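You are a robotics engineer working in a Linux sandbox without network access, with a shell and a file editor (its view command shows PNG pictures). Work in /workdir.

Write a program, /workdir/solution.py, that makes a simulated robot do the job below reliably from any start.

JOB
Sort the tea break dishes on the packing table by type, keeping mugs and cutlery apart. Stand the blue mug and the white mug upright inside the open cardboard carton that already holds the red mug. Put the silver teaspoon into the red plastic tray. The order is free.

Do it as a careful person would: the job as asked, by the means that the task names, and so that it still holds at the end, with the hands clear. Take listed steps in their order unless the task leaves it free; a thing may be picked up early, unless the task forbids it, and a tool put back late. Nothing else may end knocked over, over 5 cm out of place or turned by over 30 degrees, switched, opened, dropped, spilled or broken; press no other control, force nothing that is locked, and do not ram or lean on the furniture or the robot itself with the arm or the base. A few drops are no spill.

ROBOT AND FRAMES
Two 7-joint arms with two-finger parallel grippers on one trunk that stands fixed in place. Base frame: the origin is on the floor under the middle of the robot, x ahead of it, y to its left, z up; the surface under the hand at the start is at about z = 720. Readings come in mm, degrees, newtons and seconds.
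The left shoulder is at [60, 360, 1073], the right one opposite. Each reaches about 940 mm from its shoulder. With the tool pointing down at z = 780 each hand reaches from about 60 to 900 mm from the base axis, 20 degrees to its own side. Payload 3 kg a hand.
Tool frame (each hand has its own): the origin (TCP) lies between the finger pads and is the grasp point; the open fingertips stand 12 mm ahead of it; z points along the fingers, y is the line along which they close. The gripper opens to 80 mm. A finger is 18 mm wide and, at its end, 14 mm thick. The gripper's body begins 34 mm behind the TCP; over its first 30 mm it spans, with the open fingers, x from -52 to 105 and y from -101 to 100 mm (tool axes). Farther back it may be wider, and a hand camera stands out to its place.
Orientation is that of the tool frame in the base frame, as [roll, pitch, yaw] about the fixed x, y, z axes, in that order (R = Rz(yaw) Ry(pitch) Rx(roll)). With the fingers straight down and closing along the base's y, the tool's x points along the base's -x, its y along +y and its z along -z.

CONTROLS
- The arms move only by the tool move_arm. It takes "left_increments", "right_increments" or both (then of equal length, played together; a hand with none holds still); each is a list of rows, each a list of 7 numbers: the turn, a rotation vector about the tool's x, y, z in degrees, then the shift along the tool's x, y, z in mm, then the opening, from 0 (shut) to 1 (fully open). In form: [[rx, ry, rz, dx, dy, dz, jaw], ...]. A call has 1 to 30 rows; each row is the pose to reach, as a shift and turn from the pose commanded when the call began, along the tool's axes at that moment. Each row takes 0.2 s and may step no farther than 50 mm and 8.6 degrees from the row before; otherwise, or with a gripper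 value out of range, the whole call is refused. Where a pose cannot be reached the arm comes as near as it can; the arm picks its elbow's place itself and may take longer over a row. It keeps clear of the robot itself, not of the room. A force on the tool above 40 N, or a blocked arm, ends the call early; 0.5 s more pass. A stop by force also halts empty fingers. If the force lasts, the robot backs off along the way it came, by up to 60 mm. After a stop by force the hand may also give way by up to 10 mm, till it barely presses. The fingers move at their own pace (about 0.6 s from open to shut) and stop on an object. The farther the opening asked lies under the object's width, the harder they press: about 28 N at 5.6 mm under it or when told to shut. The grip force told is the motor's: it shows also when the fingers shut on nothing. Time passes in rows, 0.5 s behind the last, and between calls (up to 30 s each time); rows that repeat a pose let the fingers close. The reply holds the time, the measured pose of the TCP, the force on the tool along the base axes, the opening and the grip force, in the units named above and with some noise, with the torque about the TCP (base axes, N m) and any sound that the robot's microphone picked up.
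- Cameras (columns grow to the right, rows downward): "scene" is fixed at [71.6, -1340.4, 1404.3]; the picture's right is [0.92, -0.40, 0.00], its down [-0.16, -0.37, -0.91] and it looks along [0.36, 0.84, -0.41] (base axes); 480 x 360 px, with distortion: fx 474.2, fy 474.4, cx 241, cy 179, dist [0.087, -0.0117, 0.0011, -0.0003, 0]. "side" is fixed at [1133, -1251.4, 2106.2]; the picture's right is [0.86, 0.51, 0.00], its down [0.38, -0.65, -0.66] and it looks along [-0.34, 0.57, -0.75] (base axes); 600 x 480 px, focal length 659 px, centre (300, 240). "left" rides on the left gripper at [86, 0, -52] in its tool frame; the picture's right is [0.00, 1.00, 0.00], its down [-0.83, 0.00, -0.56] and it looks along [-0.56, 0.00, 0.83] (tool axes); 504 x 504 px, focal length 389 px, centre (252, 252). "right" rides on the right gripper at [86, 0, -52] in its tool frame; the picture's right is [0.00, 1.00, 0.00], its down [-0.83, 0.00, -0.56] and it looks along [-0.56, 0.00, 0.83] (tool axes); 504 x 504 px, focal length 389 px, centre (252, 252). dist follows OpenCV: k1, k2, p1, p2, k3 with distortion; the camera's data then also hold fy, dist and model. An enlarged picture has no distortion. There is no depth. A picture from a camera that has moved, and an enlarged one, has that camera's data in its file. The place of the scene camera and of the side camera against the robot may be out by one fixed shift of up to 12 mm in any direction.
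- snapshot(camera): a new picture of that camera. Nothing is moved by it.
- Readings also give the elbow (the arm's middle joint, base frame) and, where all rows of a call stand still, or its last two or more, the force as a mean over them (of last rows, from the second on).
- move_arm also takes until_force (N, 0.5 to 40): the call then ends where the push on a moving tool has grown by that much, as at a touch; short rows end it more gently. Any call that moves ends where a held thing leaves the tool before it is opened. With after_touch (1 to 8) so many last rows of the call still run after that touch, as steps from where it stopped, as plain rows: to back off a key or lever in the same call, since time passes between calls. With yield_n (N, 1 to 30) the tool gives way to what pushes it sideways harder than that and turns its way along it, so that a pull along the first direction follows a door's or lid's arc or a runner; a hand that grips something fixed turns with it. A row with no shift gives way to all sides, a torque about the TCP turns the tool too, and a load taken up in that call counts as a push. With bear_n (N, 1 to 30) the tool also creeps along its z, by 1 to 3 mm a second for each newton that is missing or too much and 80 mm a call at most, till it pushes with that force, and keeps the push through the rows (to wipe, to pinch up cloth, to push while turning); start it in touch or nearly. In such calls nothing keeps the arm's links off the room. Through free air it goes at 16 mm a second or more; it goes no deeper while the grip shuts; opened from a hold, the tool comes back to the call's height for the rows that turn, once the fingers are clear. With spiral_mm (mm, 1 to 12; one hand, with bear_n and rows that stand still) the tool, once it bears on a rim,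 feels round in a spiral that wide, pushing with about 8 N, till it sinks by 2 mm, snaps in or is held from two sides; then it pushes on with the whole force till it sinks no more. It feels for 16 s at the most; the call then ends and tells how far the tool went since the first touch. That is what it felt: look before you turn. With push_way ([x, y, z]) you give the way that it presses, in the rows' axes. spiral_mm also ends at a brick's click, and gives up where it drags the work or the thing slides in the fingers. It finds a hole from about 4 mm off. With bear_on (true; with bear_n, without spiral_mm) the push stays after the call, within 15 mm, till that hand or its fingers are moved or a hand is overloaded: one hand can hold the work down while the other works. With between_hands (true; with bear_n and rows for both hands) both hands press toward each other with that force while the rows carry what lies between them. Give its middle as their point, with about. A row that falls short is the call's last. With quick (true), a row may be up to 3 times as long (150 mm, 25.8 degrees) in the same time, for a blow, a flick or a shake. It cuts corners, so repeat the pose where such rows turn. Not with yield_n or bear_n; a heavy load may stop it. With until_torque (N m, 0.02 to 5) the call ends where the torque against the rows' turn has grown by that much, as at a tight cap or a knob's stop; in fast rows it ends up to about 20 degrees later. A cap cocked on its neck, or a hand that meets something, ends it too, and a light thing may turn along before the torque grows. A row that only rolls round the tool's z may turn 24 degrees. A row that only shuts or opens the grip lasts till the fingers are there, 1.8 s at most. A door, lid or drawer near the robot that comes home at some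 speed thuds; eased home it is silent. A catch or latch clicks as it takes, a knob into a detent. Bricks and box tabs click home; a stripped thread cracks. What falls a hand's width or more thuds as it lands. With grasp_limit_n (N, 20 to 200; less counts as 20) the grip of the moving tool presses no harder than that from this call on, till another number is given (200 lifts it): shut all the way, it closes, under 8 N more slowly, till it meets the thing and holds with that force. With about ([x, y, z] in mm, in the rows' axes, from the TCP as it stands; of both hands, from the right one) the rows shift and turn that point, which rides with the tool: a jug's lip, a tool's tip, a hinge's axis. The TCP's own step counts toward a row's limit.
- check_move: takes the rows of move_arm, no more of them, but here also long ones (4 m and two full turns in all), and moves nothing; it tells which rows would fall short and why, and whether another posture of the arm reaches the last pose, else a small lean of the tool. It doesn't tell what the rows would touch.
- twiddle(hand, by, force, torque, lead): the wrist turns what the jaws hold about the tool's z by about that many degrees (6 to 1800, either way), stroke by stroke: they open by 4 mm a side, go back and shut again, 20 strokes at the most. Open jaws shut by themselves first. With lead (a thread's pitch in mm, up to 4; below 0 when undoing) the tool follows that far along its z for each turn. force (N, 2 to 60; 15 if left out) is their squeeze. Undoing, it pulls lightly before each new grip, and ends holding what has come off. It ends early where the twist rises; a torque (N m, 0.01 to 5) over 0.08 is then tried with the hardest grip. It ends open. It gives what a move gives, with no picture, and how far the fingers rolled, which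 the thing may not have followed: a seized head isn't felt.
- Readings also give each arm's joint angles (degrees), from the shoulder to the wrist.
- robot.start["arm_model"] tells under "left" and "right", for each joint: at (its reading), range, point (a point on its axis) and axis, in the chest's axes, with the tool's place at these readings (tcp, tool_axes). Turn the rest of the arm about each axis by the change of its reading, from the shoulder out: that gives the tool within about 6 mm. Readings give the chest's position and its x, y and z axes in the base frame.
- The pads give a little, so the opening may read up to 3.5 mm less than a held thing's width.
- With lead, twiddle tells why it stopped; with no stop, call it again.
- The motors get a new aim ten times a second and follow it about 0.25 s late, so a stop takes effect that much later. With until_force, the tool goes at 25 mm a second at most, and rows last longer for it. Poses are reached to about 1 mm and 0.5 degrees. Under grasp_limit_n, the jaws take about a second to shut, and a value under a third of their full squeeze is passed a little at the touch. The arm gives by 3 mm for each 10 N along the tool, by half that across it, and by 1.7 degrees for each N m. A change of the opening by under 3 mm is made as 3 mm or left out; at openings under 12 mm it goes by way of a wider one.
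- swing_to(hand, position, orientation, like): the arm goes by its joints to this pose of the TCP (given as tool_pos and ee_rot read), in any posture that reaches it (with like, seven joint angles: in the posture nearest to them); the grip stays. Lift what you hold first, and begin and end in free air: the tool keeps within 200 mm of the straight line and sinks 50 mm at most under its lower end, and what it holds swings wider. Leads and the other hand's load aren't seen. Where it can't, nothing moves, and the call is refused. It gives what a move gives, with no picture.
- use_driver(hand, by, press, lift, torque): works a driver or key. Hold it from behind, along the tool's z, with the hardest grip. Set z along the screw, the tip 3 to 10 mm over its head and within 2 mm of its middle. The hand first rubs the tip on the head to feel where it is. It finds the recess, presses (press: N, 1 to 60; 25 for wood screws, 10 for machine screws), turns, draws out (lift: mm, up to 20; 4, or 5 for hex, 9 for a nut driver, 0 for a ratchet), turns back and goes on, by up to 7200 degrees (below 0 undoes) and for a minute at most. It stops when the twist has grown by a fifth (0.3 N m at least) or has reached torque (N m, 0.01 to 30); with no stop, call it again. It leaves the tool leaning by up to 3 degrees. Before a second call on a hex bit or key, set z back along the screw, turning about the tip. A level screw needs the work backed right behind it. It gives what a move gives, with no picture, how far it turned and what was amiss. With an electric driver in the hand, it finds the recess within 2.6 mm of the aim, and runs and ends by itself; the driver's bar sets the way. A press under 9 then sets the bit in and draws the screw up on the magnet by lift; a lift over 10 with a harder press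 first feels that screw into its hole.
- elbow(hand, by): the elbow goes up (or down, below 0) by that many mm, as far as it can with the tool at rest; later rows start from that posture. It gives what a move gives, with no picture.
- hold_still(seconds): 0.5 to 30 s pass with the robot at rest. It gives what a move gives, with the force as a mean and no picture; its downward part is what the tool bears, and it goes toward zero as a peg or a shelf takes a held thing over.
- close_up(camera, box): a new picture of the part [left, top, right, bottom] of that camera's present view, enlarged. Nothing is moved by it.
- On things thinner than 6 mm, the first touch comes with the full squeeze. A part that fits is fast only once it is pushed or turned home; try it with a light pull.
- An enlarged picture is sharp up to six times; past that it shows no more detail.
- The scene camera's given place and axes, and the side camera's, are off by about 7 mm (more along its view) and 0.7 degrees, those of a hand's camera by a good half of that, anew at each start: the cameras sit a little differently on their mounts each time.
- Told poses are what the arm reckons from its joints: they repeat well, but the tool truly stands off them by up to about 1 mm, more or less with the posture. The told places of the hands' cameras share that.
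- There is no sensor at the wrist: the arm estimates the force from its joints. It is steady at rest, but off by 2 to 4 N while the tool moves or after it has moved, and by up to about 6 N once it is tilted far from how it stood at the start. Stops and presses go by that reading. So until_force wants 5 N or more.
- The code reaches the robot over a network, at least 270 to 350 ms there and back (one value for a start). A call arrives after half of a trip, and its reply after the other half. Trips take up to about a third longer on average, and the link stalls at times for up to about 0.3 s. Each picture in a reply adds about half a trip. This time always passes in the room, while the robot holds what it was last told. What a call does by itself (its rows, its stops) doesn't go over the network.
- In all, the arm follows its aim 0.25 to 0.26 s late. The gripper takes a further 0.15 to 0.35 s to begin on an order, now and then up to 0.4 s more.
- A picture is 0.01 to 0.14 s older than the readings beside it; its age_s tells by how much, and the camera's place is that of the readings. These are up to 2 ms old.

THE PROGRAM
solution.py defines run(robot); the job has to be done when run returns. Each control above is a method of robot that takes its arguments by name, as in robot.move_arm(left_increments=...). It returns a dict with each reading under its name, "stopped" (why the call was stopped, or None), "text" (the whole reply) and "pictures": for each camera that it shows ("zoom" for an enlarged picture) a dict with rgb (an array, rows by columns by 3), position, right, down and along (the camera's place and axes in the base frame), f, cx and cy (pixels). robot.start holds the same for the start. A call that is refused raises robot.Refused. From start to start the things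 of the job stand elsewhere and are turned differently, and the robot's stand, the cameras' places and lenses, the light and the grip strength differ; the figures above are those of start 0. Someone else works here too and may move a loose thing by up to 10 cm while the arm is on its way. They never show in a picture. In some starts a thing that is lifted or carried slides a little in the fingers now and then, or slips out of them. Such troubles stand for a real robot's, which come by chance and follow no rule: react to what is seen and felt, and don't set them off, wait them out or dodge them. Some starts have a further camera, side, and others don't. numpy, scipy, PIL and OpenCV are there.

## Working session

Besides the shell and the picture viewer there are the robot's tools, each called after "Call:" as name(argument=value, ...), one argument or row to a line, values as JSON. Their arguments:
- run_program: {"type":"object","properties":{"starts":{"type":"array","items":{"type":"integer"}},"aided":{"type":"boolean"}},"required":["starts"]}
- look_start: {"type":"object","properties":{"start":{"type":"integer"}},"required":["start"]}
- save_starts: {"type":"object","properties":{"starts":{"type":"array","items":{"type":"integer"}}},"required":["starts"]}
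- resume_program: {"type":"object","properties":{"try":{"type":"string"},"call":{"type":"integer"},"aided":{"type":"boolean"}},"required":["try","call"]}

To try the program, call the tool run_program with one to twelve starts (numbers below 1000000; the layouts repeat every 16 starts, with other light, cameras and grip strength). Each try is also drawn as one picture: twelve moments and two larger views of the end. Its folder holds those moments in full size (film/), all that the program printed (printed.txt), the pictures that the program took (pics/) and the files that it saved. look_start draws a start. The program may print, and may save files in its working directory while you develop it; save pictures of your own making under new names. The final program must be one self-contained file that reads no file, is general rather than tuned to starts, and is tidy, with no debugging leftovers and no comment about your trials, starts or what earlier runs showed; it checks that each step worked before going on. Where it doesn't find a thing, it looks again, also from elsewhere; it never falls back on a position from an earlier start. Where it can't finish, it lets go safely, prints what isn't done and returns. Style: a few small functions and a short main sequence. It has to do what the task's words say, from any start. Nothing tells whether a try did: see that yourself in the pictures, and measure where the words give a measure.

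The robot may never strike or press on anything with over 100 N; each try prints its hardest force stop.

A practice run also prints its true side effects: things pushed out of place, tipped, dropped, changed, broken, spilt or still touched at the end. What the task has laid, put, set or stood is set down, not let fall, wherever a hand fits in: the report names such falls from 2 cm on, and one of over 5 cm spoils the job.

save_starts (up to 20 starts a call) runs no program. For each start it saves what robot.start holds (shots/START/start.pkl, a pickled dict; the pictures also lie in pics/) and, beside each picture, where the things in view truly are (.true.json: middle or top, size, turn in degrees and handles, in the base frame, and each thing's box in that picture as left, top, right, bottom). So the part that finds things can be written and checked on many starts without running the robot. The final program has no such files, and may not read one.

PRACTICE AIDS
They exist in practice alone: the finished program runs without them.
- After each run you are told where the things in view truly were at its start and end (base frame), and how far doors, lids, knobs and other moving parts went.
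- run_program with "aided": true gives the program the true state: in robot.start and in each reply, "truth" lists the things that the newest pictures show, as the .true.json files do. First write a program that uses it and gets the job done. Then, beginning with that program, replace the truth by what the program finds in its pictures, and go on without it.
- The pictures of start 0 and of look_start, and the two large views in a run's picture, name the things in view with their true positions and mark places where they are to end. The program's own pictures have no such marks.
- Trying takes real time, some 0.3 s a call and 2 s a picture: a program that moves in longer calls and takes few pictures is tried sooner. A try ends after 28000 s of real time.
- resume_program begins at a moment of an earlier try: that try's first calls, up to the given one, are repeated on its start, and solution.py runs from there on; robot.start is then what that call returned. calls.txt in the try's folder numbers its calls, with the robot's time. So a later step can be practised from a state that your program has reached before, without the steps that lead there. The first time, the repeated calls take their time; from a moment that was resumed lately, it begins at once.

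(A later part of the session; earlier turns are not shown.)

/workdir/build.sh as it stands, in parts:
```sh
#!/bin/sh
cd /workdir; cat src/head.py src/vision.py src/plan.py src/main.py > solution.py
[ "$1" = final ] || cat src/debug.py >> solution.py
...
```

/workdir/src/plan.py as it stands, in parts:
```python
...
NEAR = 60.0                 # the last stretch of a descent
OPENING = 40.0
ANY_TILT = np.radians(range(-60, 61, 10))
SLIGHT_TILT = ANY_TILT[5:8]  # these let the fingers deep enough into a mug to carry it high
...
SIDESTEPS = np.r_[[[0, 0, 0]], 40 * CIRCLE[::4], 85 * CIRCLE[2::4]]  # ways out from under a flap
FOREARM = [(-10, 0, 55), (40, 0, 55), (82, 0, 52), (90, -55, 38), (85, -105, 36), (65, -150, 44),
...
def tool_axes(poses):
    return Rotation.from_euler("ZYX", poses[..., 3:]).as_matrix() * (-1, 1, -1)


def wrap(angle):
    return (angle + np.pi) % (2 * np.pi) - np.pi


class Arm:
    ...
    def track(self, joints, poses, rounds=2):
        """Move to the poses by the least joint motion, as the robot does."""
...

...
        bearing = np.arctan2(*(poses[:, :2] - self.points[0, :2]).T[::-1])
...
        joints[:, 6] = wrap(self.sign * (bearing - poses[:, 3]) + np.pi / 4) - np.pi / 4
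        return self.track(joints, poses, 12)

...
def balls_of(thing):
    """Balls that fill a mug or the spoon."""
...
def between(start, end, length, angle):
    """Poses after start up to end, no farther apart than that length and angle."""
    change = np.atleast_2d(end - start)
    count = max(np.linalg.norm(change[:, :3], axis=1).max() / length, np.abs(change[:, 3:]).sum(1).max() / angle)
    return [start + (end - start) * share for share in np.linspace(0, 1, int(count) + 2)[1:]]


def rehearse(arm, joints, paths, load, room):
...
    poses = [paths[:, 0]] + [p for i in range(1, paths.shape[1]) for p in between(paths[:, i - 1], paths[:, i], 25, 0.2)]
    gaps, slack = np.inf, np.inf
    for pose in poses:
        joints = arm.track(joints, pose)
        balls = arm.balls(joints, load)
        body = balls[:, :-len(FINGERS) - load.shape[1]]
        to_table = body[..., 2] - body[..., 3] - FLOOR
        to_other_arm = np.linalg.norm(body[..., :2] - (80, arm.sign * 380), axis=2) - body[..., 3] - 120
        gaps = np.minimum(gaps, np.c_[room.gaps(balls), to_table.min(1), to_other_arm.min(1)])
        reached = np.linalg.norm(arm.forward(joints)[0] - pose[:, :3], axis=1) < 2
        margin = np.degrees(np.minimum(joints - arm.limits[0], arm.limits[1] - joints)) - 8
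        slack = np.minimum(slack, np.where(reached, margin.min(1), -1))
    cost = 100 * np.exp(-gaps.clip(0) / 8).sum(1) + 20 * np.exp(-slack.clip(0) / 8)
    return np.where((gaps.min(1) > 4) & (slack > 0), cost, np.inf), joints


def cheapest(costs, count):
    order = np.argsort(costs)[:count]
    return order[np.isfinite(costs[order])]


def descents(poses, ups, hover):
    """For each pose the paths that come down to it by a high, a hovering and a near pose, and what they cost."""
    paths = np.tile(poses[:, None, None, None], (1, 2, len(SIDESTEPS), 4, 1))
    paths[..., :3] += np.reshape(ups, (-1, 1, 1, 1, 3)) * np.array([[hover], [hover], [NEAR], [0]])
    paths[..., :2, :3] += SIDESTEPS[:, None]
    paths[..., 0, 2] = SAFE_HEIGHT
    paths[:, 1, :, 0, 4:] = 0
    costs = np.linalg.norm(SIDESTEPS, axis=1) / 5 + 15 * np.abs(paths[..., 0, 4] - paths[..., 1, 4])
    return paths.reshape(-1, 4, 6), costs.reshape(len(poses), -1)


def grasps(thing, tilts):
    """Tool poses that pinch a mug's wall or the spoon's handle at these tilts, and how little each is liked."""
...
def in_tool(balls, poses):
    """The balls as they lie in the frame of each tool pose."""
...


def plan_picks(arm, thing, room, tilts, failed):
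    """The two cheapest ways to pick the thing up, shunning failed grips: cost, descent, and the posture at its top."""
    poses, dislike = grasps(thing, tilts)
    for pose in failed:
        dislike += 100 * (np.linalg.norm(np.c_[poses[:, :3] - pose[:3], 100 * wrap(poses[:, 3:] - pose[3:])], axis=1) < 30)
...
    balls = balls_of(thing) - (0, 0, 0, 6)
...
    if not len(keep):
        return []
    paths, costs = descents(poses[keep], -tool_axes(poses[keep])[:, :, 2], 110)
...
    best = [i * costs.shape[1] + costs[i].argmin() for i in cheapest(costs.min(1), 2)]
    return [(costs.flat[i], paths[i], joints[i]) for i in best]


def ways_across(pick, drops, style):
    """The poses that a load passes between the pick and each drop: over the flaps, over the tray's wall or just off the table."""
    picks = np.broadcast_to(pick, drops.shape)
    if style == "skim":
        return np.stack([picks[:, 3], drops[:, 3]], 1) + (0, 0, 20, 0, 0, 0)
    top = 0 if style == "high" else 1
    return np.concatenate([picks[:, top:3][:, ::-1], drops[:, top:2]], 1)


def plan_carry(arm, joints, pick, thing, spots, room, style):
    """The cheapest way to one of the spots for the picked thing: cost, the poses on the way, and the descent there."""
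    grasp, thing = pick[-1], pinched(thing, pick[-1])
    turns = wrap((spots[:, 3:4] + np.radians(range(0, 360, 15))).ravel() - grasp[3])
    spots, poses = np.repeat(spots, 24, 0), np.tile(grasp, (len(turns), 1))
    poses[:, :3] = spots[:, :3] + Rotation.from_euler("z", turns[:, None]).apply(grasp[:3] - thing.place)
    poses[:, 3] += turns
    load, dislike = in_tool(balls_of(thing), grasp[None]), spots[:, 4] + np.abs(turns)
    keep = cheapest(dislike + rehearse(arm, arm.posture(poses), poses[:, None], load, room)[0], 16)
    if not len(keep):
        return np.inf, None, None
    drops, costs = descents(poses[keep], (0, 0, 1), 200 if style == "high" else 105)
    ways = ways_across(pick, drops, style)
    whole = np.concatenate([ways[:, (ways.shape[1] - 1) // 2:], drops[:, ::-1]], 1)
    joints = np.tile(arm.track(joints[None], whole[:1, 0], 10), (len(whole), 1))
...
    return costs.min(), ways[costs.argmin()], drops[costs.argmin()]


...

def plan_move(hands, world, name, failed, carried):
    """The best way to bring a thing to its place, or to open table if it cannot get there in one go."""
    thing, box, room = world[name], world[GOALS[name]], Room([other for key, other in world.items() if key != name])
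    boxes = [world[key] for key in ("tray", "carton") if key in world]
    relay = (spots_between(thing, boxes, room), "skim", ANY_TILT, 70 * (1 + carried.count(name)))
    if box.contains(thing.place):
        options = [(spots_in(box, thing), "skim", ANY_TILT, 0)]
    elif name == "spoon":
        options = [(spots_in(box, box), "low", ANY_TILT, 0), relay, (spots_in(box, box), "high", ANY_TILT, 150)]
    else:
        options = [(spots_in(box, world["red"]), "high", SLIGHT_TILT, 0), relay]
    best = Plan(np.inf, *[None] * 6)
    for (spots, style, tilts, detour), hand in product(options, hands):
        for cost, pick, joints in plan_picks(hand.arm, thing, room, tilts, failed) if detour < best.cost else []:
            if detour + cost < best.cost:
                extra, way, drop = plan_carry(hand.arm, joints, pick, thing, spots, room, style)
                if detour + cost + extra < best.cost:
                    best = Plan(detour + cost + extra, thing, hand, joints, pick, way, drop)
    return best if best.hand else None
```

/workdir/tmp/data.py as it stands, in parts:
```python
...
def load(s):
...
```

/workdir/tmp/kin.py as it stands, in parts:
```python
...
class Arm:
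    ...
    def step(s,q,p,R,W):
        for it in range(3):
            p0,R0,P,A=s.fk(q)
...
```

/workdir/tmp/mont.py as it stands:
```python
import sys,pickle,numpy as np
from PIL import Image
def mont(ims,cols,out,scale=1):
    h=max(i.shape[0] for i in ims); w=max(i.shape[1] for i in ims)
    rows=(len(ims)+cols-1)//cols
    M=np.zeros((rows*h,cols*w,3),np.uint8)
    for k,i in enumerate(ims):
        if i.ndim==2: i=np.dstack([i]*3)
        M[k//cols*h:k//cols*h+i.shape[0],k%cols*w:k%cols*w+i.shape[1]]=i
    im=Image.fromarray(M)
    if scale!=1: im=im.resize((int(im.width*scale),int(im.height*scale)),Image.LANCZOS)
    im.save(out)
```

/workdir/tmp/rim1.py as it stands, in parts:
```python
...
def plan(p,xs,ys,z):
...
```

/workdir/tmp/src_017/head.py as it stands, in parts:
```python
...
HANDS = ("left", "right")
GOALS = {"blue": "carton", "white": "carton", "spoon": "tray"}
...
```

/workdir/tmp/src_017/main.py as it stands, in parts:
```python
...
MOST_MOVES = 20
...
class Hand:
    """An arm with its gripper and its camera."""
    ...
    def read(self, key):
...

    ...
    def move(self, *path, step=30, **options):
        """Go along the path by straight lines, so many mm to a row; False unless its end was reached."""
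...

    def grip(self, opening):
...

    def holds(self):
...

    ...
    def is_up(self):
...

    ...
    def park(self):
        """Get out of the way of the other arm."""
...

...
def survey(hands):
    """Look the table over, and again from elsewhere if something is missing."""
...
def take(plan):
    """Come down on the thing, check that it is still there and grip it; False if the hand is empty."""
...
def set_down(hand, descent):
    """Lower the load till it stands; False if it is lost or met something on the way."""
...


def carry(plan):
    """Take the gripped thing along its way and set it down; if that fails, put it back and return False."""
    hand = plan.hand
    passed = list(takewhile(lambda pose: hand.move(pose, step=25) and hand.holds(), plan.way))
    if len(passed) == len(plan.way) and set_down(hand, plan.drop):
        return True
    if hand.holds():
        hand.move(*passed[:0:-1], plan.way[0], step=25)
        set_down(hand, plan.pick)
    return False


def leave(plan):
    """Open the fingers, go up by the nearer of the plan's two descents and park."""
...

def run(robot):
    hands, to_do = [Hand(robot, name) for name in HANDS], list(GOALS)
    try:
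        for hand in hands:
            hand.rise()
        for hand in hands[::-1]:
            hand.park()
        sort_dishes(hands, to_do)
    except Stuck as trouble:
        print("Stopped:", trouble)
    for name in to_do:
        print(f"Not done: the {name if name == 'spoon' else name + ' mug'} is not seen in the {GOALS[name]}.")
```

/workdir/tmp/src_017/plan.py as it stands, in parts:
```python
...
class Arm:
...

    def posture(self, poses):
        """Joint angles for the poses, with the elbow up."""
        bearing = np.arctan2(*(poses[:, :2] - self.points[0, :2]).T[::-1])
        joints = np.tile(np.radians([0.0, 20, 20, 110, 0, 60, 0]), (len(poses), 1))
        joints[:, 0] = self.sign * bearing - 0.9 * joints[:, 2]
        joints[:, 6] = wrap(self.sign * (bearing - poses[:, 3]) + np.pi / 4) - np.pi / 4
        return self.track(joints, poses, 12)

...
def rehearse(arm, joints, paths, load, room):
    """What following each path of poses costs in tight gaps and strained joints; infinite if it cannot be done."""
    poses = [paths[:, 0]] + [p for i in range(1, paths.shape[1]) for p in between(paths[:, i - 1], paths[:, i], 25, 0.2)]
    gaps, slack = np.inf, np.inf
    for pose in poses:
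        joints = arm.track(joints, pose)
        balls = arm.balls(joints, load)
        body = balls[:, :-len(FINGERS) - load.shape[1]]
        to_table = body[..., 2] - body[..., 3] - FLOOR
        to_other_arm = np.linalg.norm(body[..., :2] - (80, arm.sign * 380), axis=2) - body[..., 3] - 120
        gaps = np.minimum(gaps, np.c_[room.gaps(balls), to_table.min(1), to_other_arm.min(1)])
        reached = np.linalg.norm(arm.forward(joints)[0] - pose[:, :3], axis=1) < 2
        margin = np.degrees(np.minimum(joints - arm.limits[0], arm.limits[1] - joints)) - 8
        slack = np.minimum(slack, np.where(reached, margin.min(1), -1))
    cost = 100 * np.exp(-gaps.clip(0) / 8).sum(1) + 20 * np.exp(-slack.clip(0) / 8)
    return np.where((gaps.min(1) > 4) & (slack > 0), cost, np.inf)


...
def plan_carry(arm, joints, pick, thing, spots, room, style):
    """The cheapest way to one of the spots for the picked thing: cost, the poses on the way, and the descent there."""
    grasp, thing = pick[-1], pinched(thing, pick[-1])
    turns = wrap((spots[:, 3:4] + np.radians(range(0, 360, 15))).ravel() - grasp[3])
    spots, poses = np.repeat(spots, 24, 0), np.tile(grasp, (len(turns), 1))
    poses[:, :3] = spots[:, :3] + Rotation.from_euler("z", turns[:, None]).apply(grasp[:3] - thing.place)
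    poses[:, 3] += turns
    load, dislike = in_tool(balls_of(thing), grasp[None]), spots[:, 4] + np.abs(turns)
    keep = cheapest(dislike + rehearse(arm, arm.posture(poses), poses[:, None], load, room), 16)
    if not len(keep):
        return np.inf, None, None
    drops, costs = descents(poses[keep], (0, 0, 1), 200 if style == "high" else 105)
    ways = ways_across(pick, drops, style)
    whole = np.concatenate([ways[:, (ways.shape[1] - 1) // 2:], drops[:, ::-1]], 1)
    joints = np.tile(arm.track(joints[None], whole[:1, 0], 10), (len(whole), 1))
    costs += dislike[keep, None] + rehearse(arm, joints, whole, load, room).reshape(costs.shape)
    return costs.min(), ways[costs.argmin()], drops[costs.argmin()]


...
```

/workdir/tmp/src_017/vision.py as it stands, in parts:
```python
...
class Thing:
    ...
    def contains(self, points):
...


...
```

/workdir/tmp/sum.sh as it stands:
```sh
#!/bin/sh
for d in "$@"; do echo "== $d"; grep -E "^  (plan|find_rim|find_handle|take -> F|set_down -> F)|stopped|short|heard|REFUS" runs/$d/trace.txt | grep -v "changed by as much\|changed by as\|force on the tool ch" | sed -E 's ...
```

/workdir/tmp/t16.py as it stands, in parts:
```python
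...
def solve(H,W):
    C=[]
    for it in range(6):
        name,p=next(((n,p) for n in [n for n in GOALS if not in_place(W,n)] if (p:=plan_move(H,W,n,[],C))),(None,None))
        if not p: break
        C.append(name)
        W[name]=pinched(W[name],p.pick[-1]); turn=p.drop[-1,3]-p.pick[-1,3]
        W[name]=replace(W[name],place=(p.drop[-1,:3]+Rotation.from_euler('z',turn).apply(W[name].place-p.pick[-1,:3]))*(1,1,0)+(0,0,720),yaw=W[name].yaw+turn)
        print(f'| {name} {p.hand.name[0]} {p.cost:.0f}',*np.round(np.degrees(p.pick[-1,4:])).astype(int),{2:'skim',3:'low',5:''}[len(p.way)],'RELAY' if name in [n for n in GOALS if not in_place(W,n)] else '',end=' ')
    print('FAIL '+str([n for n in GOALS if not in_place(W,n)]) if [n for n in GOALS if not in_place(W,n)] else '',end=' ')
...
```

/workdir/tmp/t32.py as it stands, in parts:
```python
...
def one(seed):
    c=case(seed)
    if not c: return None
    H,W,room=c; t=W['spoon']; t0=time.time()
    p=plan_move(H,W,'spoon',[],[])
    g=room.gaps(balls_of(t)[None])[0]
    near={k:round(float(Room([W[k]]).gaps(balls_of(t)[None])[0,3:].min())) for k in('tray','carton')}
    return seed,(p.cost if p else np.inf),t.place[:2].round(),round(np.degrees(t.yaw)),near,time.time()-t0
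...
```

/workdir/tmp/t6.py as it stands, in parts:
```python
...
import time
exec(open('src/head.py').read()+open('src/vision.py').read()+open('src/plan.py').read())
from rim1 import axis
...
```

```bash
cd /workdir && cp -r src tmp/src_017 && python - <<'EOF'
p=open('src/plan.py').read()
p=p.replace('''    def posture(self, poses):
        """Joint angles for the poses, with the elbow up."""
''','''    def posture(self, poses, swivel=SWIVELS[0]):
        """Joint angles for the poses, with the elbow up and swung aside by about that much."""
''').replace('''        joints = np.tile(np.radians([0.0, 20, 20, 110, 0, 60, 0]), (len(poses), 1))
        joints[:, 0] = self.sign * bearing - 0.9 * joints[:, 2]
''','''        joints = np.tile(np.radians([0.0, 20, 0, 110, 0, 60, 0]), (len(poses), 1))
        joints[:, 0], joints[:, 2] = self.sign * bearing - 0.9 * swivel, swivel
''').replace('''SIDESTEPS =''','''SWIVELS = np.radians([20, -40, 80])
SIDESTEPS =''')
p=p.replace('''    """What following each path of poses costs in tight gaps and strained joints; infinite if it cannot be done."""''',
'''    """What each path of poses costs in tight gaps and strained joints (infinite if it cannot be done), and its last posture."""''')
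p=p.replace("(slack > 0), cost, np.inf)\n","(slack > 0), cost, np.inf), joints\n")
a=p.index('def plan_picks'); b=p.index('def ways_across')
p=p[:a]+'''def plan_picks(arm, thing, room, tilts, failed):
    """The two cheapest ways to pick the thing up, shunning failed grips: cost, descent, and the posture at its top."""
    poses, dislike = grasps(thing, tilts)
    for pose in failed:
        dislike += 100 * (np.linalg.norm(np.c_[poses[:, :3] - pose[:3], 100 * wrap(poses[:, 3:] - pose[3:])], axis=1) < 30)
    joints = np.concatenate([arm.posture(poses, swivel) for swivel in SWIVELS])
    poses, dislike = np.tile(poses, (len(SWIVELS), 1)), np.concatenate([dislike + 30 * abs(s - SWIVELS[0]) for s in SWIVELS])
    balls = balls_of(thing) - (0, 0, 0, 6)
    keep = cheapest(dislike + rehearse(arm, joints, poses[:, None], in_tool(balls, poses), room)[0], 20)
    if not len(keep):
        return []
    paths, costs = descents(poses[keep], -tool_axes(poses[keep])[:, :, 2], 110)
    joints = np.repeat(joints[keep], costs.shape[1], 0)
    risks, joints = rehearse(arm, joints, paths[:, ::-1], in_tool(balls, paths[:, -1]), room)
    costs += dislike[keep, None] + risks.reshape(costs.shape)
    best = [i * costs.shape[1] + costs[i].argmin() for i in cheapest(costs.min(1), 2)]
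    return [(costs.flat[i], paths[i], joints[i]) for i in best]


'''+p[b:]
p=p.replace("poses[:, None], load, room), 16)","poses[:, None], load, room)[0], 16)").replace("rehearse(arm, joints, whole, load, room).reshape","rehearse(arm, joints, whole, load, room)[0].reshape")
open('src/plan.py','w').write(p)
EOF
cd tmp && time python t32.py - 0 1 23 32 39 103 106 108 128 160 199 231 234 252
```

```text
1 moved [407. 175.] 341 {'tray': 450, 'carton': 17}
23 dropped [ 633. -322.] 41 {'tray': 7, 'carton': 262}
160 moved [511.  47.] 3 {'tray': 349, 'carton': 38}
231 moved [548. -41.] 147 {'tray': 294, 'carton': 15}
4 of 14 mean cost 251.0 time 3.6
real	0m26.742s
user	0m46.716s
sys	0m2.123s
```

```bash
cd /workdir && python - <<'EOF'
p=open('src/plan.py').read()
p=p.replace('''OPENING = 40.0
''','''SKIM = 20.0                 # how high a load is carried where nothing is in its way
RUN_UP = 260.0              # how far from its place in the tray the spoon rises to pass the wall
OPENING = 40.0
''')
p=p.replace('''    costs = np.linalg.norm(SIDESTEPS, axis=1) / 5 + 15 * np.abs(paths[..., 0, 4] - paths[..., 1, 4])
''','''    towards_edge = (-SIDESTEPS[:, 0]).clip(0)
    costs = (np.linalg.norm(SIDESTEPS, axis=1) + towards_edge) / 5 + 15 * np.abs(paths[..., 0, 4] - paths[..., 1, 4])
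''')
p=p.replace('''def plan_picks(arm, thing, room, tilts, failed):
    """The two cheapest ways to pick the thing up, shunning failed grips: cost, descent, and the posture at its top."""''',
'''def plan_picks(arm, thing, room, tilts, failed):
    """The two cheapest ways to pick the thing up, shunning failed grips: cost, descent, and the postures at its ends."""''')
p=p.replace('''    risks, joints = rehearse(arm, joints, paths[:, ::-1]''','''    risks, tops = rehearse(arm, joints, paths[:, ::-1]''').replace("paths[i], joints[i]) for i in best]","paths[i], tops[i], joints[i]) for i in best]")
a=p.index('def ways_across'); b=p.index('def plan_carry')
p=p[:a]+'''def ways_across(pick, drops, style):
    """The poses that a load passes between the pick and each drop: over the flaps, just off the table, or so and over a wall."""
    picks = np.broadcast_to(pick, drops.shape)
    if style == "high":
        return np.concatenate([picks[:, 2::-1], drops[:, :2]], 1)
    start, end = (poses[:, 3] + (0, 0, SKIM, 0, 0, 0) for poses in (picks, drops))
    if style == "skim":
        return np.stack([start, end], 1)
    foot = end + (start - end) * (RUN_UP / np.linalg.norm((start - end)[:, :2], axis=1, keepdims=True)).clip(0, 1)
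    return np.stack([start, foot, np.c_[foot[:, :2], drops[:, 1, 2], foot[:, 3:]], drops[:, 1]], 1)


'''+p[b:]
p=p.replace('''    whole = np.concatenate([ways[:, (ways.shape[1] - 1) // 2:], drops[:, ::-1]], 1)
    joints = np.tile(arm.track(joints[None], whole[:1, 0], 10), (len(whole), 1))
    costs += dislike[keep, None] + rehearse(arm, joints, whole, load, room)[0].reshape(costs.shape)
''','''    whole = np.concatenate([ways[:, 2 * (style == "high"):], drops[:, ::-1]], 1)
    costs += dislike[keep, None] + rehearse(arm, np.tile(joints, (len(whole), 1)), whole, load, room)[0].reshape(costs.shape)
''')
p=p.replace('''def plan_move(hands, world, name, failed, carried):
    """The best way to bring a thing to its place, or to open table if it cannot get there in one go."""
''','''def plan_move(hands, world, name, history):
    """The best way to bring a thing to its place, or to open table if it cannot get there in one go."""
    failed = [plan.pick[-1] for plan, outcome in history if outcome == "failed"]
    relays = sum(plan.thing.name == name and outcome == "placed" for plan, outcome in history)
''').replace("70 * (1 + carried.count(name))","70 * (1 + relays)")
p=p.replace("for cost, pick, joints in plan_picks","for cost, pick, top, bottom in plan_picks").replace("plan_carry(hand.arm, joints, pick,",'plan_carry(hand.arm, top if style == "high" else bottom, pick,').replace("thing, hand, joints, pick, way, drop)","thing, hand, top, pick, way, drop)")
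open('src/plan.py','w').write(p)

m=open('src/main.py').read()
a=m.index('def carry(plan)'); b=m.index('def run(robot)')
m=m[:a]+'''def leave(hand, descent):
    """Open the fingers, draw them out, go up by the descent and park."""
    hand.grip(OPENING)
    pose, (high, hover, near, end) = hand.pose(descent[0][3]), descent
    drawn_out = pose + (near - end) * max(0, (near[2] - pose[2]) / (near[2] - end[2]))
    if not hand.is_up():
        hand.move(drawn_out, *[step for step in (near, hover, high) if step[2] > pose[2] - 5])
    hand.park()


def carry(plan):
    """Carry the gripped thing along its way and set it down, or else put it back: the outcome and the descent to leave by."""
    hand = plan.hand
    passed = list(takewhile(lambda pose: hand.move(pose, step=25) and hand.holds(), plan.way))
    if len(passed) == len(plan.way) and set_down(hand, plan.drop):
        return "placed", plan.drop
    if not hand.holds():
        return "slipped", plan.pick if len(passed) < len(plan.way) - 1 else plan.drop
    hand.move(*passed[:0:-1], plan.way[0], step=25)
    set_down(hand, plan.pick)
    return "failed", plan.pick


def in_place(world, name):
    return name in world and GOALS[name] in world and world[GOALS[name]].contains(world[name].place)


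def next_move(hands, world, history):
    """The plan for a thing that is not in its place, or that fell there and is to be set down properly; None if there is none."""
    last = {plan.thing.name: outcome for plan, outcome in history if outcome != "failed"}
    names = [name for name, goal in GOALS.items()
             if name in world and goal in world and (not in_place(world, name) or last.get(name) == "slipped")]
    return next(filter(None, (plan_move(hands, world, name, history) for name in names)), None)


def sort_dishes(hands, to_do):
    """Move one thing at a time and look the table over after each move, keeping the list of what is to do."""
    history = []
    while True:
        world = survey(hands)
        to_do[:] = [name for name in GOALS if not in_place(world, name)]
        plan = len(history) < MOST_MOVES and next_move(hands, world, history)
        if not plan:
            return
        outcome, descent = carry(plan) if take(plan) else ("failed", plan.pick)
        leave(plan.hand, descent)
        history.append((plan, outcome))


'''+m[b:]
open('src/main.py','w').write(m)
EOF
./build.sh; cd tmp; python - <<'EOF'
s=open('t16.py').read()
s=s.replace("plan_move(H,W,n,[],C)","plan_move(H,W,n,C)").replace("C.append(name)","C.append((p,'placed'))").replace("3:'low'","4:'low'")
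s=s.replace("*np.round(np.degrees(p.pick[-1,4:])).astype(int),","round(np.degrees(p.pick[-1,4])),f'j3={np.degrees(p.joints[2]):.0f}',")
open('t16.py','w').write(s)
s=open('t32.py').read().replace("'spoon',[],[])","'spoon',[])"); open('t32.py','w').write(s)
s=open('mc.py').read().replace("'spoon',[],[])","'spoon',[])"); open('mc.py','w').write(s)
EOF
export OMP_NUM_THREADS=1 OPENBLAS_NUM_THREADS=1; python t16.py 0 1 2 3 4 5 6 7 > o0.txt & python t16.py 8 9 10 11 12 13 14 15 > o1.txt; wait; cat o0.txt o1.txt
```

```text
894 solution.py
0 | blue l 11 0 j3=18   | white l 67 -10 j3=19   | spoon r 172 30 j3=125 skim RELAY | spoon r 52 0 j3=16 low   18
1 | blue l 14 0 j3=18   | white l 42 0 j3=18   | spoon r 126 -20 j3=142 low   13
2 | blue l 10 0 j3=18   | white r 113 -20 j3=27 skim RELAY | white l 54 10 j3=14   | spoon r 51 10 j3=-0 low   15
3 | blue l 15 0 j3=18   | white r 148 10 j3=55   | spoon r 61 0 j3=16 low   10
4 | blue l 12 0 j3=18   | white l 73 0 j3=-35   | spoon r 123 -20 j3=49 low   12
5 | blue r 47 -10 j3=23   | white r 84 0 j3=17 skim RELAY | white r 58 0 j3=17   | spoon l 94 10 j3=16 skim RELAY | spoon r 56 20 j3=11 low   22
6 | blue l 12 0 j3=17   | white l 34 0 j3=18   | spoon r 113 -20 j3=45 low   11
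7 | blue l 13 0 j3=17   | white r 36 0 j3=17   | spoon r 145 20 j3=-8 low   11
8 | blue l 27 10 j3=18   | white l 44 0 j3=17   | spoon r 128 -20 j3=48 low   13
9 | blue l 9 0 j3=18   | white l 38 10 j3=13   | spoon r 113 -20 j3=45 low   11
10 | blue l 35 0 j3=17   | white r 106 -10 j3=19   | spoon r 133 -10 j3=29 skim RELAY | spoon r 55 10 j3=19 low   16
11 | blue l 18 0 j3=16   | white r 119 -30 j3=30 skim RELAY | white l 61 -10 j3=17   | spoon r 63 0 j3=15 low   14
12 | blue l 14 0 j3=17   | white r 66 0 j3=17   | spoon r 117 20 j3=19 low   10
13 | blue l 37 0 j3=16   | white r 147 -10 j3=49   | spoon r 69 10 j3=27 low   10
14 | blue l 12 0 j3=18   | white r 131 -30 j3=39 skim RELAY | white l 50 0 j3=17   | spoon r 46 10 j3=10 low   14
15 | blue l 13 0 j3=18   | white r 103 -10 j3=24 skim RELAY | white l 60 0 j3=18   | spoon r 96 20 j3=-7 low   18
```

Call:
resume_program(
  try="017_start39",
  call=98,
)

```text
start 39: the program ran to its end; ended at 445 s after 76 calls; force stops 0; side effects: none; picture: runs/018_start39/film.png
truly, at the start (base frame, mm): mug middle [330.0, -247.0, 767.0], turned -168.0 degrees; open carton top [570.0, 217.0, 724.0], turned -98.0 degrees; mug middle [508.0, -281.0, 767.0], turned -132.0 degrees; teaspoon middle [501.0, -130.0, 727.0], turned -156.0 degrees; reject tray top [615.0, -503.0, 724.0], turned 3.0 degrees; wide carton second end flap middle [533.0, -45.0, 941.0], turned to 135.3 degrees (shut 0.0, open 120.0); wide carton second long flap middle [791.0, 186.0, 904.0], turned to 170.7 degrees (shut 0.0, open 120.0); shallow carton first long flap middle [780.0, -444.0, 897.0], turned to 160.6 degrees (shut 0.0, open 120.0); reject tray middle [615.0, -503.0, 755.0], turned 3.0 degrees; wide carton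 middle [570.0, 217.0, 805.0], turned -98.0 degrees; wide carton first long flap middle [383.0, 243.0, 957.0], turned to 120.1 degrees (shut 0.0, open 120.0); mug middle [636.0, 311.0, 771.0], turned -90.0 degrees; wide carton first end flap middle [607.0, 478.0, 941.0], turned to 135.3 degrees (shut 0.0, open 120.0)
truly, at the end (base frame, mm): mug middle [556.0, 204.0, 771.0], turned -147.0 degrees; open carton top [570.0, 217.0, 724.0], turned -98.0 degrees; mug middle [545.0, 104.0, 771.0], turned -138.0 degrees; teaspoon middle [618.0, -501.0, 731.0], turned 137.0 degrees; reject tray top [612.0, -506.0, 724.0], turned 3.0 degrees
truly, parts that move: wide carton second end flap turns from 0 (shut) to 120 (open) degrees: 135.3 at the start, 135.3 to 135.3 on the way, 135.3 at the end; wide carton second long flap turns from 0 (shut) to 120 (open) degrees: 170.7 at the start, 170.7 to 170.8 on the way, 170.8 at the end; shallow carton first long flap turns from 0 (shut) to 120 (open) degrees: 160.6 at the start, 160.6 to 160.6 on the way, 160.6 at the end; wide carton first long flap turns from 0 (shut) to 120 (open) degrees: 120.1 at the start, 120.1 to 120.2 on the way, 120.2 at the end; wide carton first end flap turns from 0 (shut) to 120 (open) degrees: 135.3 at the start, 135.3 to 135.3 on the way, 135.3 at the end; shallow carton first end flap turns from 0 (shut) to 120 (open) degrees: 150.4 at the start, 150.4 to 150.4 on the way, 150.4 at the end; shallow carton second end flap turns from 0 (shut) to 120 (open) degrees: 150.4 at the start, 150.4 to 150.4 on the way, 150.4 at the end
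```

Call:
run_program(
  starts=[30,48,49,52],
)

```text
start 30: the program ran to its end; ended at 375 s after 146 calls; force stops 0; side effects: none; picture: runs/019_start30/film.png
truly, at the start (base frame, mm): mug middle [415.0, -114.0, 767.0], turned 171.0 degrees; open carton top [727.0, 330.0, 724.0], turned -98.0 degrees; mug middle [642.0, 21.0, 767.0], turned -168.0 degrees; teaspoon middle [423.0, 46.0, 727.0], turned -27.0 degrees; reject tray top [515.0, -396.0, 724.0], turned -171.0 degrees; wide carton first long flap middle [540.0, 356.0, 957.0], turned to 120.1 degrees (shut 0.0, open 120.0); wide carton second end flap middle [690.0, 69.0, 941.0], turned to 135.3 degrees (shut 0.0, open 120.0); wide carton middle [727.0, 330.0, 805.0], turned -98.0 degrees; reject tray middle [515.0, -396.0, 755.0], turned -171.0 degrees; mug middle [793.0, 424.0, 771.0], turned -90.0 degrees; wide carton second long flap middle [948.0, 299.0, 904.0], turned to 170.7 degrees (shut 0.0, open 120.0); wide carton first end flap middle [764.0, 591.0, 941.0], turned to 135.3 degrees (shut 0.0, open 120.0)
truly, at the end (base frame, mm): mug middle [766.0, 242.0, 771.0], turned -68.0 degrees; open carton top [727.0, 330.0, 724.0], turned -98.0 degrees; mug middle [677.0, 349.0, 771.0], turned 146.0 degrees; teaspoon middle [536.0, -416.0, 731.0], turned -37.0 degrees; reject tray top [515.0, -396.0, 724.0], turned -171.0 degrees
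truly, parts that move: wide carton first long flap turns from 0 (shut) to 120 (open) degrees: 120.1 at the start, 120.1 to 120.2 on the way, 120.2 at the end; wide carton second end flap turns from 0 (shut) to 120 (open) degrees: 135.3 at the start, 135.3 to 135.3 on the way, 135.3 at the end; wide carton second long flap turns from 0 (shut) to 120 (open) degrees: 170.7 at the start, 170.7 to 170.8 on the way, 170.8 at the end; wide carton first end flap turns from 0 (shut) to 120 (open) degrees: 135.3 at the start, 135.3 to 135.3 on the way, 135.3 at the end; shallow carton first long flap turns from 0 (shut) to 120 (open) degrees: 160.6 at the start, 160.6 to 160.6 on the way, 160.6 at the end

start 48: the program ran to its end; ended at 441 s after 173 calls; force stops 0; side effects: none; picture: runs/019_start48/film.png
truly, at the start (base frame, mm): mug middle [392.0, -235.0, 767.0], turned -36.0 degrees; open carton top [570.0, 308.0, 724.0], turned -98.0 degrees; mug middle [615.0, -240.0, 767.0], turned -27.0 degrees; teaspoon middle [562.0, 6.0, 727.0], turned 45.0 degrees; reject tray top [563.0, -469.0, 724.0], turned 57.0 degrees; wide carton second end flap middle [533.0, 46.0, 941.0], turned to 135.3 degrees (shut 0.0, open 120.0); wide carton first long flap middle [383.0, 334.0, 957.0], turned to 120.1 degrees (shut 0.0, open 120.0); shallow carton first long flap middle [780.0, -353.0, 897.0], turned to 160.6 degrees (shut 0.0, open 120.0); wide carton second long flap middle [791.0, 277.0, 904.0], turned to 170.7 degrees (shut 0.0, open 120.0); wide carton middle [570.0, 308.0, 805.0], turned -98.0 degrees; reject tray middle [563.0, -469.0, 755.0], turned 57.0 degrees; mug middle [636.0, 402.0, 771.0], turned -90.0 degrees; wide carton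 first end flap middle [607.0, 569.0, 941.0], turned to 135.3 degrees (shut 0.0, open 120.0)
truly, at the end (base frame, mm): mug middle [570.0, 324.0, 771.0], turned 99.0 degrees; open carton top [570.0, 308.0, 724.0], turned -98.0 degrees; mug middle [609.0, 207.0, 771.0], turned 23.0 degrees; teaspoon middle [544.0, -476.0, 731.0], turned -94.0 degrees; reject tray top [563.0, -469.0, 724.0], turned 57.0 degrees
truly, parts that move: wide carton second end flap turns from 0 (shut) to 120 (open) degrees: 135.3 at the start, 135.3 to 135.3 on the way, 135.3 at the end; wide carton first long flap turns from 0 (shut) to 120 (open) degrees: 120.1 at the start, 120.1 to 120.2 on the way, 120.2 at the end; shallow carton first long flap turns from 0 (shut) to 120 (open) degrees: 160.6 at the start, 160.6 to 160.6 on the way, 160.6 at the end; wide carton second long flap turns from 0 (shut) to 120 (open) degrees: 170.7 at the start, 170.7 to 170.8 on the way, 170.8 at the end; wide carton first end flap turns from 0 (shut) to 120 (open) degrees: 135.3 at the start, 135.3 to 135.3 on the way, 135.3 at the end

start 49: the program ran to its end; ended at 433 s after 168 calls; force stops 0; side effects: none; picture: runs/019_start49/film.png
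truly, at the start (base frame, mm): mug middle [461.0, -44.0, 767.0], turned 156.0 degrees; open carton top [570.0, 395.0, 724.0], turned -98.0 degrees; mug middle [608.0, -120.0, 767.0], turned 0.0 degrees; teaspoon middle [350.0, 85.0, 727.0], turned -90.0 degrees; reject tray top [400.0, -456.0, 724.0], turned 125.0 degrees; wide carton second end flap middle [533.0, 133.0, 941.0], turned to 135.3 degrees (shut 0.0, open 120.0); shallow carton first long flap middle [780.0, -266.0, 897.0], turned to 160.6 degrees (shut 0.0, open 120.0); wide carton second long flap middle [791.0, 364.0, 904.0], turned to 170.7 degrees (shut 0.0, open 120.0); reject tray middle [400.0, -456.0, 755.0], turned 125.0 degrees; wide carton first long flap middle [383.0, 421.0, 957.0], turned to 120.1 degrees (shut 0.0, open 120.0); wide carton middle [570.0, 395.0, 805.0], turned -98.0 degrees; mug middle [636.0, 489.0, 771.0], turned -90.0 degrees
truly, at the end (base frame, mm): mug middle [556.0, 387.0, 771.0], turned -158.0 degrees; open carton top [570.0, 395.0, 724.0], turned -98.0 degrees; mug middle [603.0, 246.0, 771.0], turned -28.0 degrees; teaspoon middle [399.0, -449.0, 731.0], turned -100.0 degrees; reject tray top [400.0, -456.0, 724.0], turned 125.0 degrees; wide carton first end flap middle [607.0, 656.0, 941.0], turned to 135.3 degrees (shut 0.0, open 120.0)
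truly, parts that move: wide carton second end flap turns from 0 (shut) to 120 (open) degrees: 135.3 at the start, 135.3 to 135.3 on the way, 135.3 at the end; shallow carton first long flap turns from 0 (shut) to 120 (open) degrees: 160.6 at the start, 160.6 to 160.6 on the way, 160.6 at the end; wide carton second long flap turns from 0 (shut) to 120 (open) degrees: 170.7 at the start, 170.7 to 170.8 on the way, 170.8 at the end; wide carton first long flap turns from 0 (shut) to 120 (open) degrees: 120.1 at the start, 120.1 to 120.2 on the way, 120.2 at the end; wide carton first end flap turns from 0 (shut) to 120 (open) degrees: 135.3 at the start, 135.3 to 135.3 on the way, 135.3 at the end

start 52: the program ran to its end; ended at 420 s after 168 calls; force stops 0; side effects: none; picture: runs/019_start52/film.png
truly, at the start (base frame, mm): mug middle [362.0, -108.0, 767.0], turned 1.0 degrees; open carton top [520.0, 440.0, 724.0], turned -98.0 degrees; mug middle [470.0, 30.0, 767.0], turned -159.0 degrees; teaspoon middle [300.0, 130.0, 727.0], turned -90.0 degrees; reject tray top [540.0, -464.0, 724.0], turned 34.0 degrees; wide carton second end flap middle [483.0, 178.0, 941.0], turned to 135.3 degrees (shut 0.0, open 120.0); shallow carton first long flap middle [730.0, -221.0, 897.0], turned to 160.6 degrees (shut 0.0, open 120.0); wide carton first long flap middle [333.0, 466.0, 957.0], turned to 120.1 degrees (shut 0.0, open 120.0); wide carton second long flap middle [741.0, 409.0, 904.0], turned to 170.7 degrees (shut 0.0, open 120.0); wide carton middle [520.0, 440.0, 805.0], turned -98.0 degrees; reject tray middle [540.0, -464.0, 755.0], turned 34.0 degrees
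truly, at the end (base frame, mm): mug middle [512.0, 455.0, 771.0], turned 109.0 degrees; open carton top [520.0, 440.0, 724.0], turned -98.0 degrees; mug middle [530.0, 323.0, 771.0], turned -134.0 degrees; teaspoon middle [543.0, -459.0, 731.0], turned -102.0 degrees; reject tray top [540.0, -464.0, 724.0], turned 34.0 degrees; wide carton first end flap middle [557.0, 701.0, 941.0], turned to 135.3 degrees (shut 0.0, open 120.0)
truly, parts that move: wide carton second end flap turns from 0 (shut) to 120 (open) degrees: 135.3 at the start, 135.3 to 135.3 on the way, 135.3 at the end; shallow carton first long flap turns from 0 (shut) to 120 (open) degrees: 160.6 at the start, 160.6 to 160.6 on the way, 160.6 at the end; wide carton first long flap turns from 0 (shut) to 120 (open) degrees: 120.1 at the start, 120.1 to 120.2 on the way, 120.2 at the end; wide carton second long flap turns from 0 (shut) to 120 (open) degrees: 170.7 at the start, 170.7 to 170.8 on the way, 170.8 at the end; wide carton first end flap turns from 0 (shut) to 120 (open) degrees: 135.3 at the start, 135.3 to 135.3 on the way, 135.3 at the end; shallow carton second end flap turns from 0 (shut) to 120 (open) degrees: 150.4 at the start, 150.4 to 150.4 on the way, 150.4 at the end
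```

```bash
cd /workdir && tmp/sum.sh 018_start39 019_start30 019_start48 019_start49 019_start52 | grep -v "find_"; cat > tmp/t33.py <<'EOF'
# how well the joint tracking model predicts the readings, from each swing to the next
from lg import *
def check(r):
    st,L=pickle.load(open(f'/workdir/runs/{r}/log.pkl','rb'))
    class R: start=st
    H={h:Hand(R,h) for h in HANDS}; q={}; prev={}; worst={}
    for n,name,k,rep in L:
        if name=='snapshot': continue
        h=k.get('hand') or ('left' if 'left_increments' in k else 'right'); hand=H[h]
        before=hand.pose(); hand.reply=rep; real=np.radians(hand.read('joint angles'))
        if name=='swing_to':
            if worst.get(h) and worst[h][-1]: print(r,h,*worst[h][:-1])
            q[h]=np.radians(k['like']); worst[h]=(0,0,0,0); continue
        if h not in q: continue
        now=hand.pose(before[3])
        for p in between(before,now,25,0.2): q[h]=hand.arm.track(q[h][None],p[None])[0]
        e=np.linalg.norm((hand.arm.balls(q[h][None],np.zeros((1,1,4)))-hand.arm.balls(real[None],np.zeros((1,1,4))))[0,:,:3],axis=1)
        if now[2]<1100 and e[:10].max()>=worst[h][0]: worst[h]=(e[:10].max().round(),f'elbow {e[10:13].max():.0f} call {n}',np.degrees(real).round(),np.degrees(q[h]-real).round(),1)
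for r in sys.argv[1:]: check(r)
EOF
cd tmp; python t33.py 018_start39 019_start30 019_start48 019_start49 019_start52
```

```text
== 018_start39
  plan_move -> right cost 191 way 4 pick [604, -96, 736, 210, 30, 0] place [634, -513, 740, 153, 30, 0]
26 move_ r 327.9 [614.3, -226.6, 757.1] w 0.0 35.0 stopped in row 6 (right hand): the held thing left the tool; the commanded 
  plan_move -> right cost 84 way 4 pick [618, -185, 734, 6, -10, 0] place [632, -516, 738, -42, -10, 0]
== 019_start30
  plan_move -> left cost 12 way 5 pick [468, -124, 786, 261, 0, 0] place [745, 291, 790, 382, 0, 0]
  plan_move -> right cost 129 way 2 pick [681, -5, 800, 402, -30, 0] place [664, -120, 800, 450, -30, 0]
  plan_move -> left cost 54 way 5 pick [594, -122, 786, 633, 0, 0] place [696, 373, 790, 532, 0, 0]
  plan_move -> right cost 51 way 4 pick [399, 56, 733, 336, 0, 0] place [516, -401, 737, 323, 0, 0]
== 019_start48
  plan_move -> left cost 11 way 5 pick [345, -201, 786, 594, 0, 0] place [585, 275, 790, 742, 0, 0]
  plan_move -> left cost 67 way 5 pick [563, -216, 786, 603, 0, 0] place [561, 187, 790, 652, 0, 0]
  plan_move -> right cost 171 way 2 pick [545, -6, 736, 228, 30, 0] place [487, -160, 736, 150, 30, 0]
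  plan_move -> right cost 54 way 4 pick [491, -162, 733, 150, 0, 0] place [554, -454, 737, 101, 0, 0]
124 move_ r 325.6 [498.9, -200.2, 753.3] w 0.0 18.2 stopped in row 2 (right hand): the held thing left the tool; the commanded 
  plan_move -> right cost 53 way 4 pick [495, -193, 733, 144, 0, 0] place [554, -454, 737, 101, 0, 0]
== 019_start49
  plan_move -> left cost 13 way 5 pick [454, -80, 786, 321, 0, 0] place [585, 362, 790, 382, 0, 0]
  take -> False
  plan_move -> left cost 15 way 5 pick [475, -138, 786, 336, 0, 0] place [585, 362, 790, 382, 0, 0]
  plan_move -> left cost 58 way 5 pick [552, -120, 786, 270, 0, 0] place [561, 277, 790, 232, 0, 0]
  plan_move -> right cost 124 way 2 pick [351, 77, 734, 90, -10, 0] place [424, -114, 734, 165, -10, 0]
  plan_move -> right cost 76 way 4 pick [409, -110, 733, 162, 0, 0] place [401, -442, 737, 80, 0, 0]
== 019_start52
  plan_move -> left cost 12 way 5 pick [311, -105, 786, 270, 0, 0] place [532, 406, 790, 382, 0, 0]
  take -> False
  plan_move -> left cost 15 way 5 pick [236, -40, 786, 273, 0, 0] place [532, 407, 790, 382, 0, 0]
  plan_move -> right cost 77 way 2 pick [523, 22, 786, 426, 0, 0] place [490, -131, 786, 435, 0, 0]
  plan_move -> left cost 46 way 5 pick [487, -92, 786, 315, 0, 0] place [556, 368, 790, 337, 0, 0]
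  plan_move -> right cost 119 way 4 pick [303, 143, 735, 90, -20, 0] place [545, -446, 739, 78, -20, 0]
018_start39 right 215.0 elbow 204 call 27 [ -29.   46.   34.  119. -124.   15.  -80.] [ 59.  -3. -57.  13.  93. -41. -63.]
018_start39 right 14.0 elbow 12 call 54 [  7.  36.   1. 126. -18.   9.  30.] [-4.  0.  3. -0. -7.  1.  5.]
019_start30 left 5.0 elbow 4 call 24 [ 36.  38.  14. 108. -15.  36. -40.] [ 1. -0. -1. -0.  1. -0. -1.]
019_start30 right 17.0 elbow 15 call 63 [-32.  58.  51. 109. -24.  28. -67.] [-2.  2.  2. -0. -5.  1.  3.]
019_start30 left 4.0 elbow 3 call 96 [ -12.   33.   11.  108.   -9.   41. -183.] [ 1. -0. -1. -0.  1. -0. -1.]
019_start30 right 3.0 elbow 3 call 126 [ -8.  11.   3. 146.  -1.  23.  32.] [-2.  0.  2. -0. -1.  0.  1.]
019_start48 left 5.0 elbow 5 call 28 [ 47.  27.  18. 109. -11.  45. -56.] [ 2. -0. -2. -0.  1. -0. -1.]
019_start48 left 4.0 elbow 3 call 62 [ 36.  44.  16.  82. -13.  57. -62.] [ 1. -0. -1.  0.  1. -0. -0.]
019_start48 right 19.0 elbow 13 call 96 [  87.   48.  -39.  140.   62.   -3. -152.] [ -2.  -2.   0.   2. -11.  -2.   9.]
019_start48 right 3.0 elbow 3 call 119 [  10.   21.   12.  142.  -13.   18. -117.] [-1.  0.  1. -0. -1.  0.  1.]
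019_start48 right 7.0 elbow 6 call 154 [ -11.   23.    0.  136.    0.   21. -112.] [-3. -0.  2.  0. -2.  0.  2.]
019_start49 left 1.0 elbow 1 call 21 [ 34.  27.  15. 118. -12.  36.  17.] [ 0. -0. -0. -0.  0.  0. -0.]
019_start49 left 5.0 elbow 4 call 42 [ 36.  35.  15. 104. -13.  42.  34.] [ 1. -0. -1.  0.  1. -0. -1.]
019_start49 left 4.0 elbow 3 call 82 [ 32.  47.  14.  94. -16.  41. -37.] [ 1. -0. -1.  0.  1. -0. -1.]
019_start49 right 4.0 elbow 4 call 118 [ -12.   33.   37.  140.  -33.   24. -112.] [-1.  0.  1. -0. -1.  0.  1.]
019_start49 right 6.0 elbow 5 call 143 [  27.   28.    5.  146.  -20.    6. -111.] [-2.  0.  1. -0. -3.  0.  2.]
019_start52 left 1.0 elbow 1 call 23 [ 46.  19.  15. 132. -10.  30. -21.] [-0.  0.  0. -0. -0. -0.  0.]
019_start52 left 1.0 elbow 1 call 58 [  0.  21.  -5. 141.   5.  18.  14.] [ 1.  0. -0.  0.  0. -0. -0.]
019_start52 right 2.0 elbow 1 call 77 [ 25.  29.  15. 116. -12.  37. -18.] [ 0. -0. -0.  0.  0.  0. -0.]
019_start52 left 4.0 elbow 3 call 120 [  4.  23.  -4. 137.   5.  20. -27.] [ 1.  0. -1.  0.  1.  0. -1.]
019_start52 right 23.0 elbow 10 call 141 [ 38.  30.  22. 138.  -4.  -3. -30.] [ -2.   1.  -0.  -0. -12.   0.  10.]
```

```bash
cd /workdir && python - <<'EOF'
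import pickle,numpy as np
st,L=pickle.load(open('runs/018_start39/log.pkl','rb'))
for n,name,k,rep in L:
    if 16<=n<=30 and name!='snapshot':
        print(n,name,rep['t'],rep['right_tool_pos'],rep['right_ee_rot'],'J',np.round(rep['right_joint angles']),'el',np.round(rep['right_elbow']),'F',rep['right_force'],rep['right_grip_width'], np.round(k['like']) if 'like' in k else '')
EOF
grep -A1 "plan_move" runs/018_start39/trace.txt | head -2; grep find_things runs/018_start39/trace.txt | sed -E 's/.*(tray)/\1/'; ls runs/018_start39/film
```

```text
16 swing_to 294.7 [399.7, -760.5, 1299.8] [179.8, -0.1, -179.8] J [-73.  -4.  22.  89.   2.  95. -51.] el [ 105. -403. 1394.] F [-0.6, 0.6, -0.8] 80.0 [-72.  -4.  21.  89.   2.  95. -51.]
17 move_arm 306.0 [400.1, -760.1, 1300.0] [179.9, -0.1, 179.8] J [-73.  -4.  22.  89.   2.  95. -50.] el [ 105. -403. 1394.] F [-0.4, 0.8, -0.6] 40.0 
18 swing_to 309.9 [556.4, -208.2, 1140.6] [180.0, -30.0, 30.1] J [-102.   39.  122.  138.  -43.   40. -164.] el [  95. -534. 1347.] F [-2.4, -0.9, -2.3] 40.0 [-105.   36.  125.  138.  -39.   38. -167.]
19 move_arm 314.5 [578.2, -110.1, 786.8] [179.9, -30.0, 30.1] J [ -18.   43.   35.  120. -117.   11.  -92.] el [ 325. -399. 1259.] F [-2.8, -2.4, -1.6] 40.0 
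21 move_arm 316.0 [575.0, -105.3, 788.1] [180.0, -30.0, 30.1] J [ -18.   42.   36.  120. -117.   12.  -92.] el [ 325. -397. 1261.] F [-1.9, -1.5, -1.7] 40.0 
22 move_arm 320.9 [595.5, -93.5, 745.8] [180.0, -30.0, 30.1] J [ -16.   52.   35.  113. -119.   14.  -93.] el [ 351. -396. 1217.] F [-1.9, -0.1, 0.3] 40.0 
23 move_arm 322.9 [601.2, -90.1, 735.6] [180.0, -30.0, 29.6] J [ -15.   54.   34.  111. -119.   15.  -92.] el [ 356. -393. 1206.] F [-0.9, -0.8, -0.8] 40.0 
24 move_arm 324.9 [601.2, -90.1, 735.5] [180.0, -30.0, 29.6] J [ -15.   54.   34.  111. -119.   15.  -93.] el [ 356. -393. 1206.] F [-1.0, -1.0, -0.8] 5.6 
25 move_arm 325.9 [603.5, -95.6, 755.8] [-180.0, -30.0, 30.0] J [ -16.   50.   34.  113. -116.   13.  -95.] el [ 348. -393. 1223.] F [-1.8, -1.1, -2.6] 5.6 
26 move_arm 327.9 [614.3, -226.6, 757.1] [-179.7, -30.1, 12.3] J [ -29.   46.   34.  119. -124.   15.  -80.] el [ 323. -451. 1245.] F [-1.4, 0.2, -1.3] 0.0 
27 move_arm 329.8 [614.3, -226.8, 757.0] [-179.8, -30.1, 12.4] J [ -28.   46.   34.  119. -124.   15.  -80.] el [ 323. -450. 1245.] F [-1.4, -0.2, -1.4] 40.0 
28 move_arm 335.3 [556.2, -207.9, 1084.1] [-180.0, -30.0, 29.8] J [-100.   35.  116.  142.  -47.   31. -162.] el [ 107. -522. 1353.] F [-2.3, -0.5, -2.6] 40.0 
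29 move_arm 336.5 [556.5, -208.4, 1139.8] [-179.9, -30.1, 29.8] J [-101.   39.  122.  138.  -44.   41. -163.] el [  97. -537. 1345.] F [-0.8, 0.1, -2.2] 40.0 
30 swing_to 340.5 [399.5, -760.5, 1299.4] [179.9, 0.0, 179.9] J [-78.  -4.  26.  89.   2.  95. -51.] el [ 106. -401. 1394.] F [-1.5, 0.9, -1.4] 40.0 [-72.  -4.  21.  89.   2.  95. -51.]
  plan_move -> right cost 191 way 4 pick [604, -96, 736, 210, 30, 0] hov [556, -208, 831, 210, 30, 0] place [634, -513, 740, 153, 30, 0] (4s)
17 move_ r 306.0 [400.1, -760.1, 1300.0] w 40.0 0.0 F [-0.4, 0.8, -0.6] 
tray[621, -506]@3 spoon[591, -103]@30 (5s)
tray[621, -506]@3 spoon[603, -187]@6 (5s)
tray[619, -509]@3 spoon[624, -505]@-48 (5s)
00_0s.png
01_20s.png
02_57s.png
03_78s.png
04_109s.png
05_134s.png
06_172s.png
07_205s.png
08_265s.png
09_314s.png
10_399s.png
11_445s.png
```

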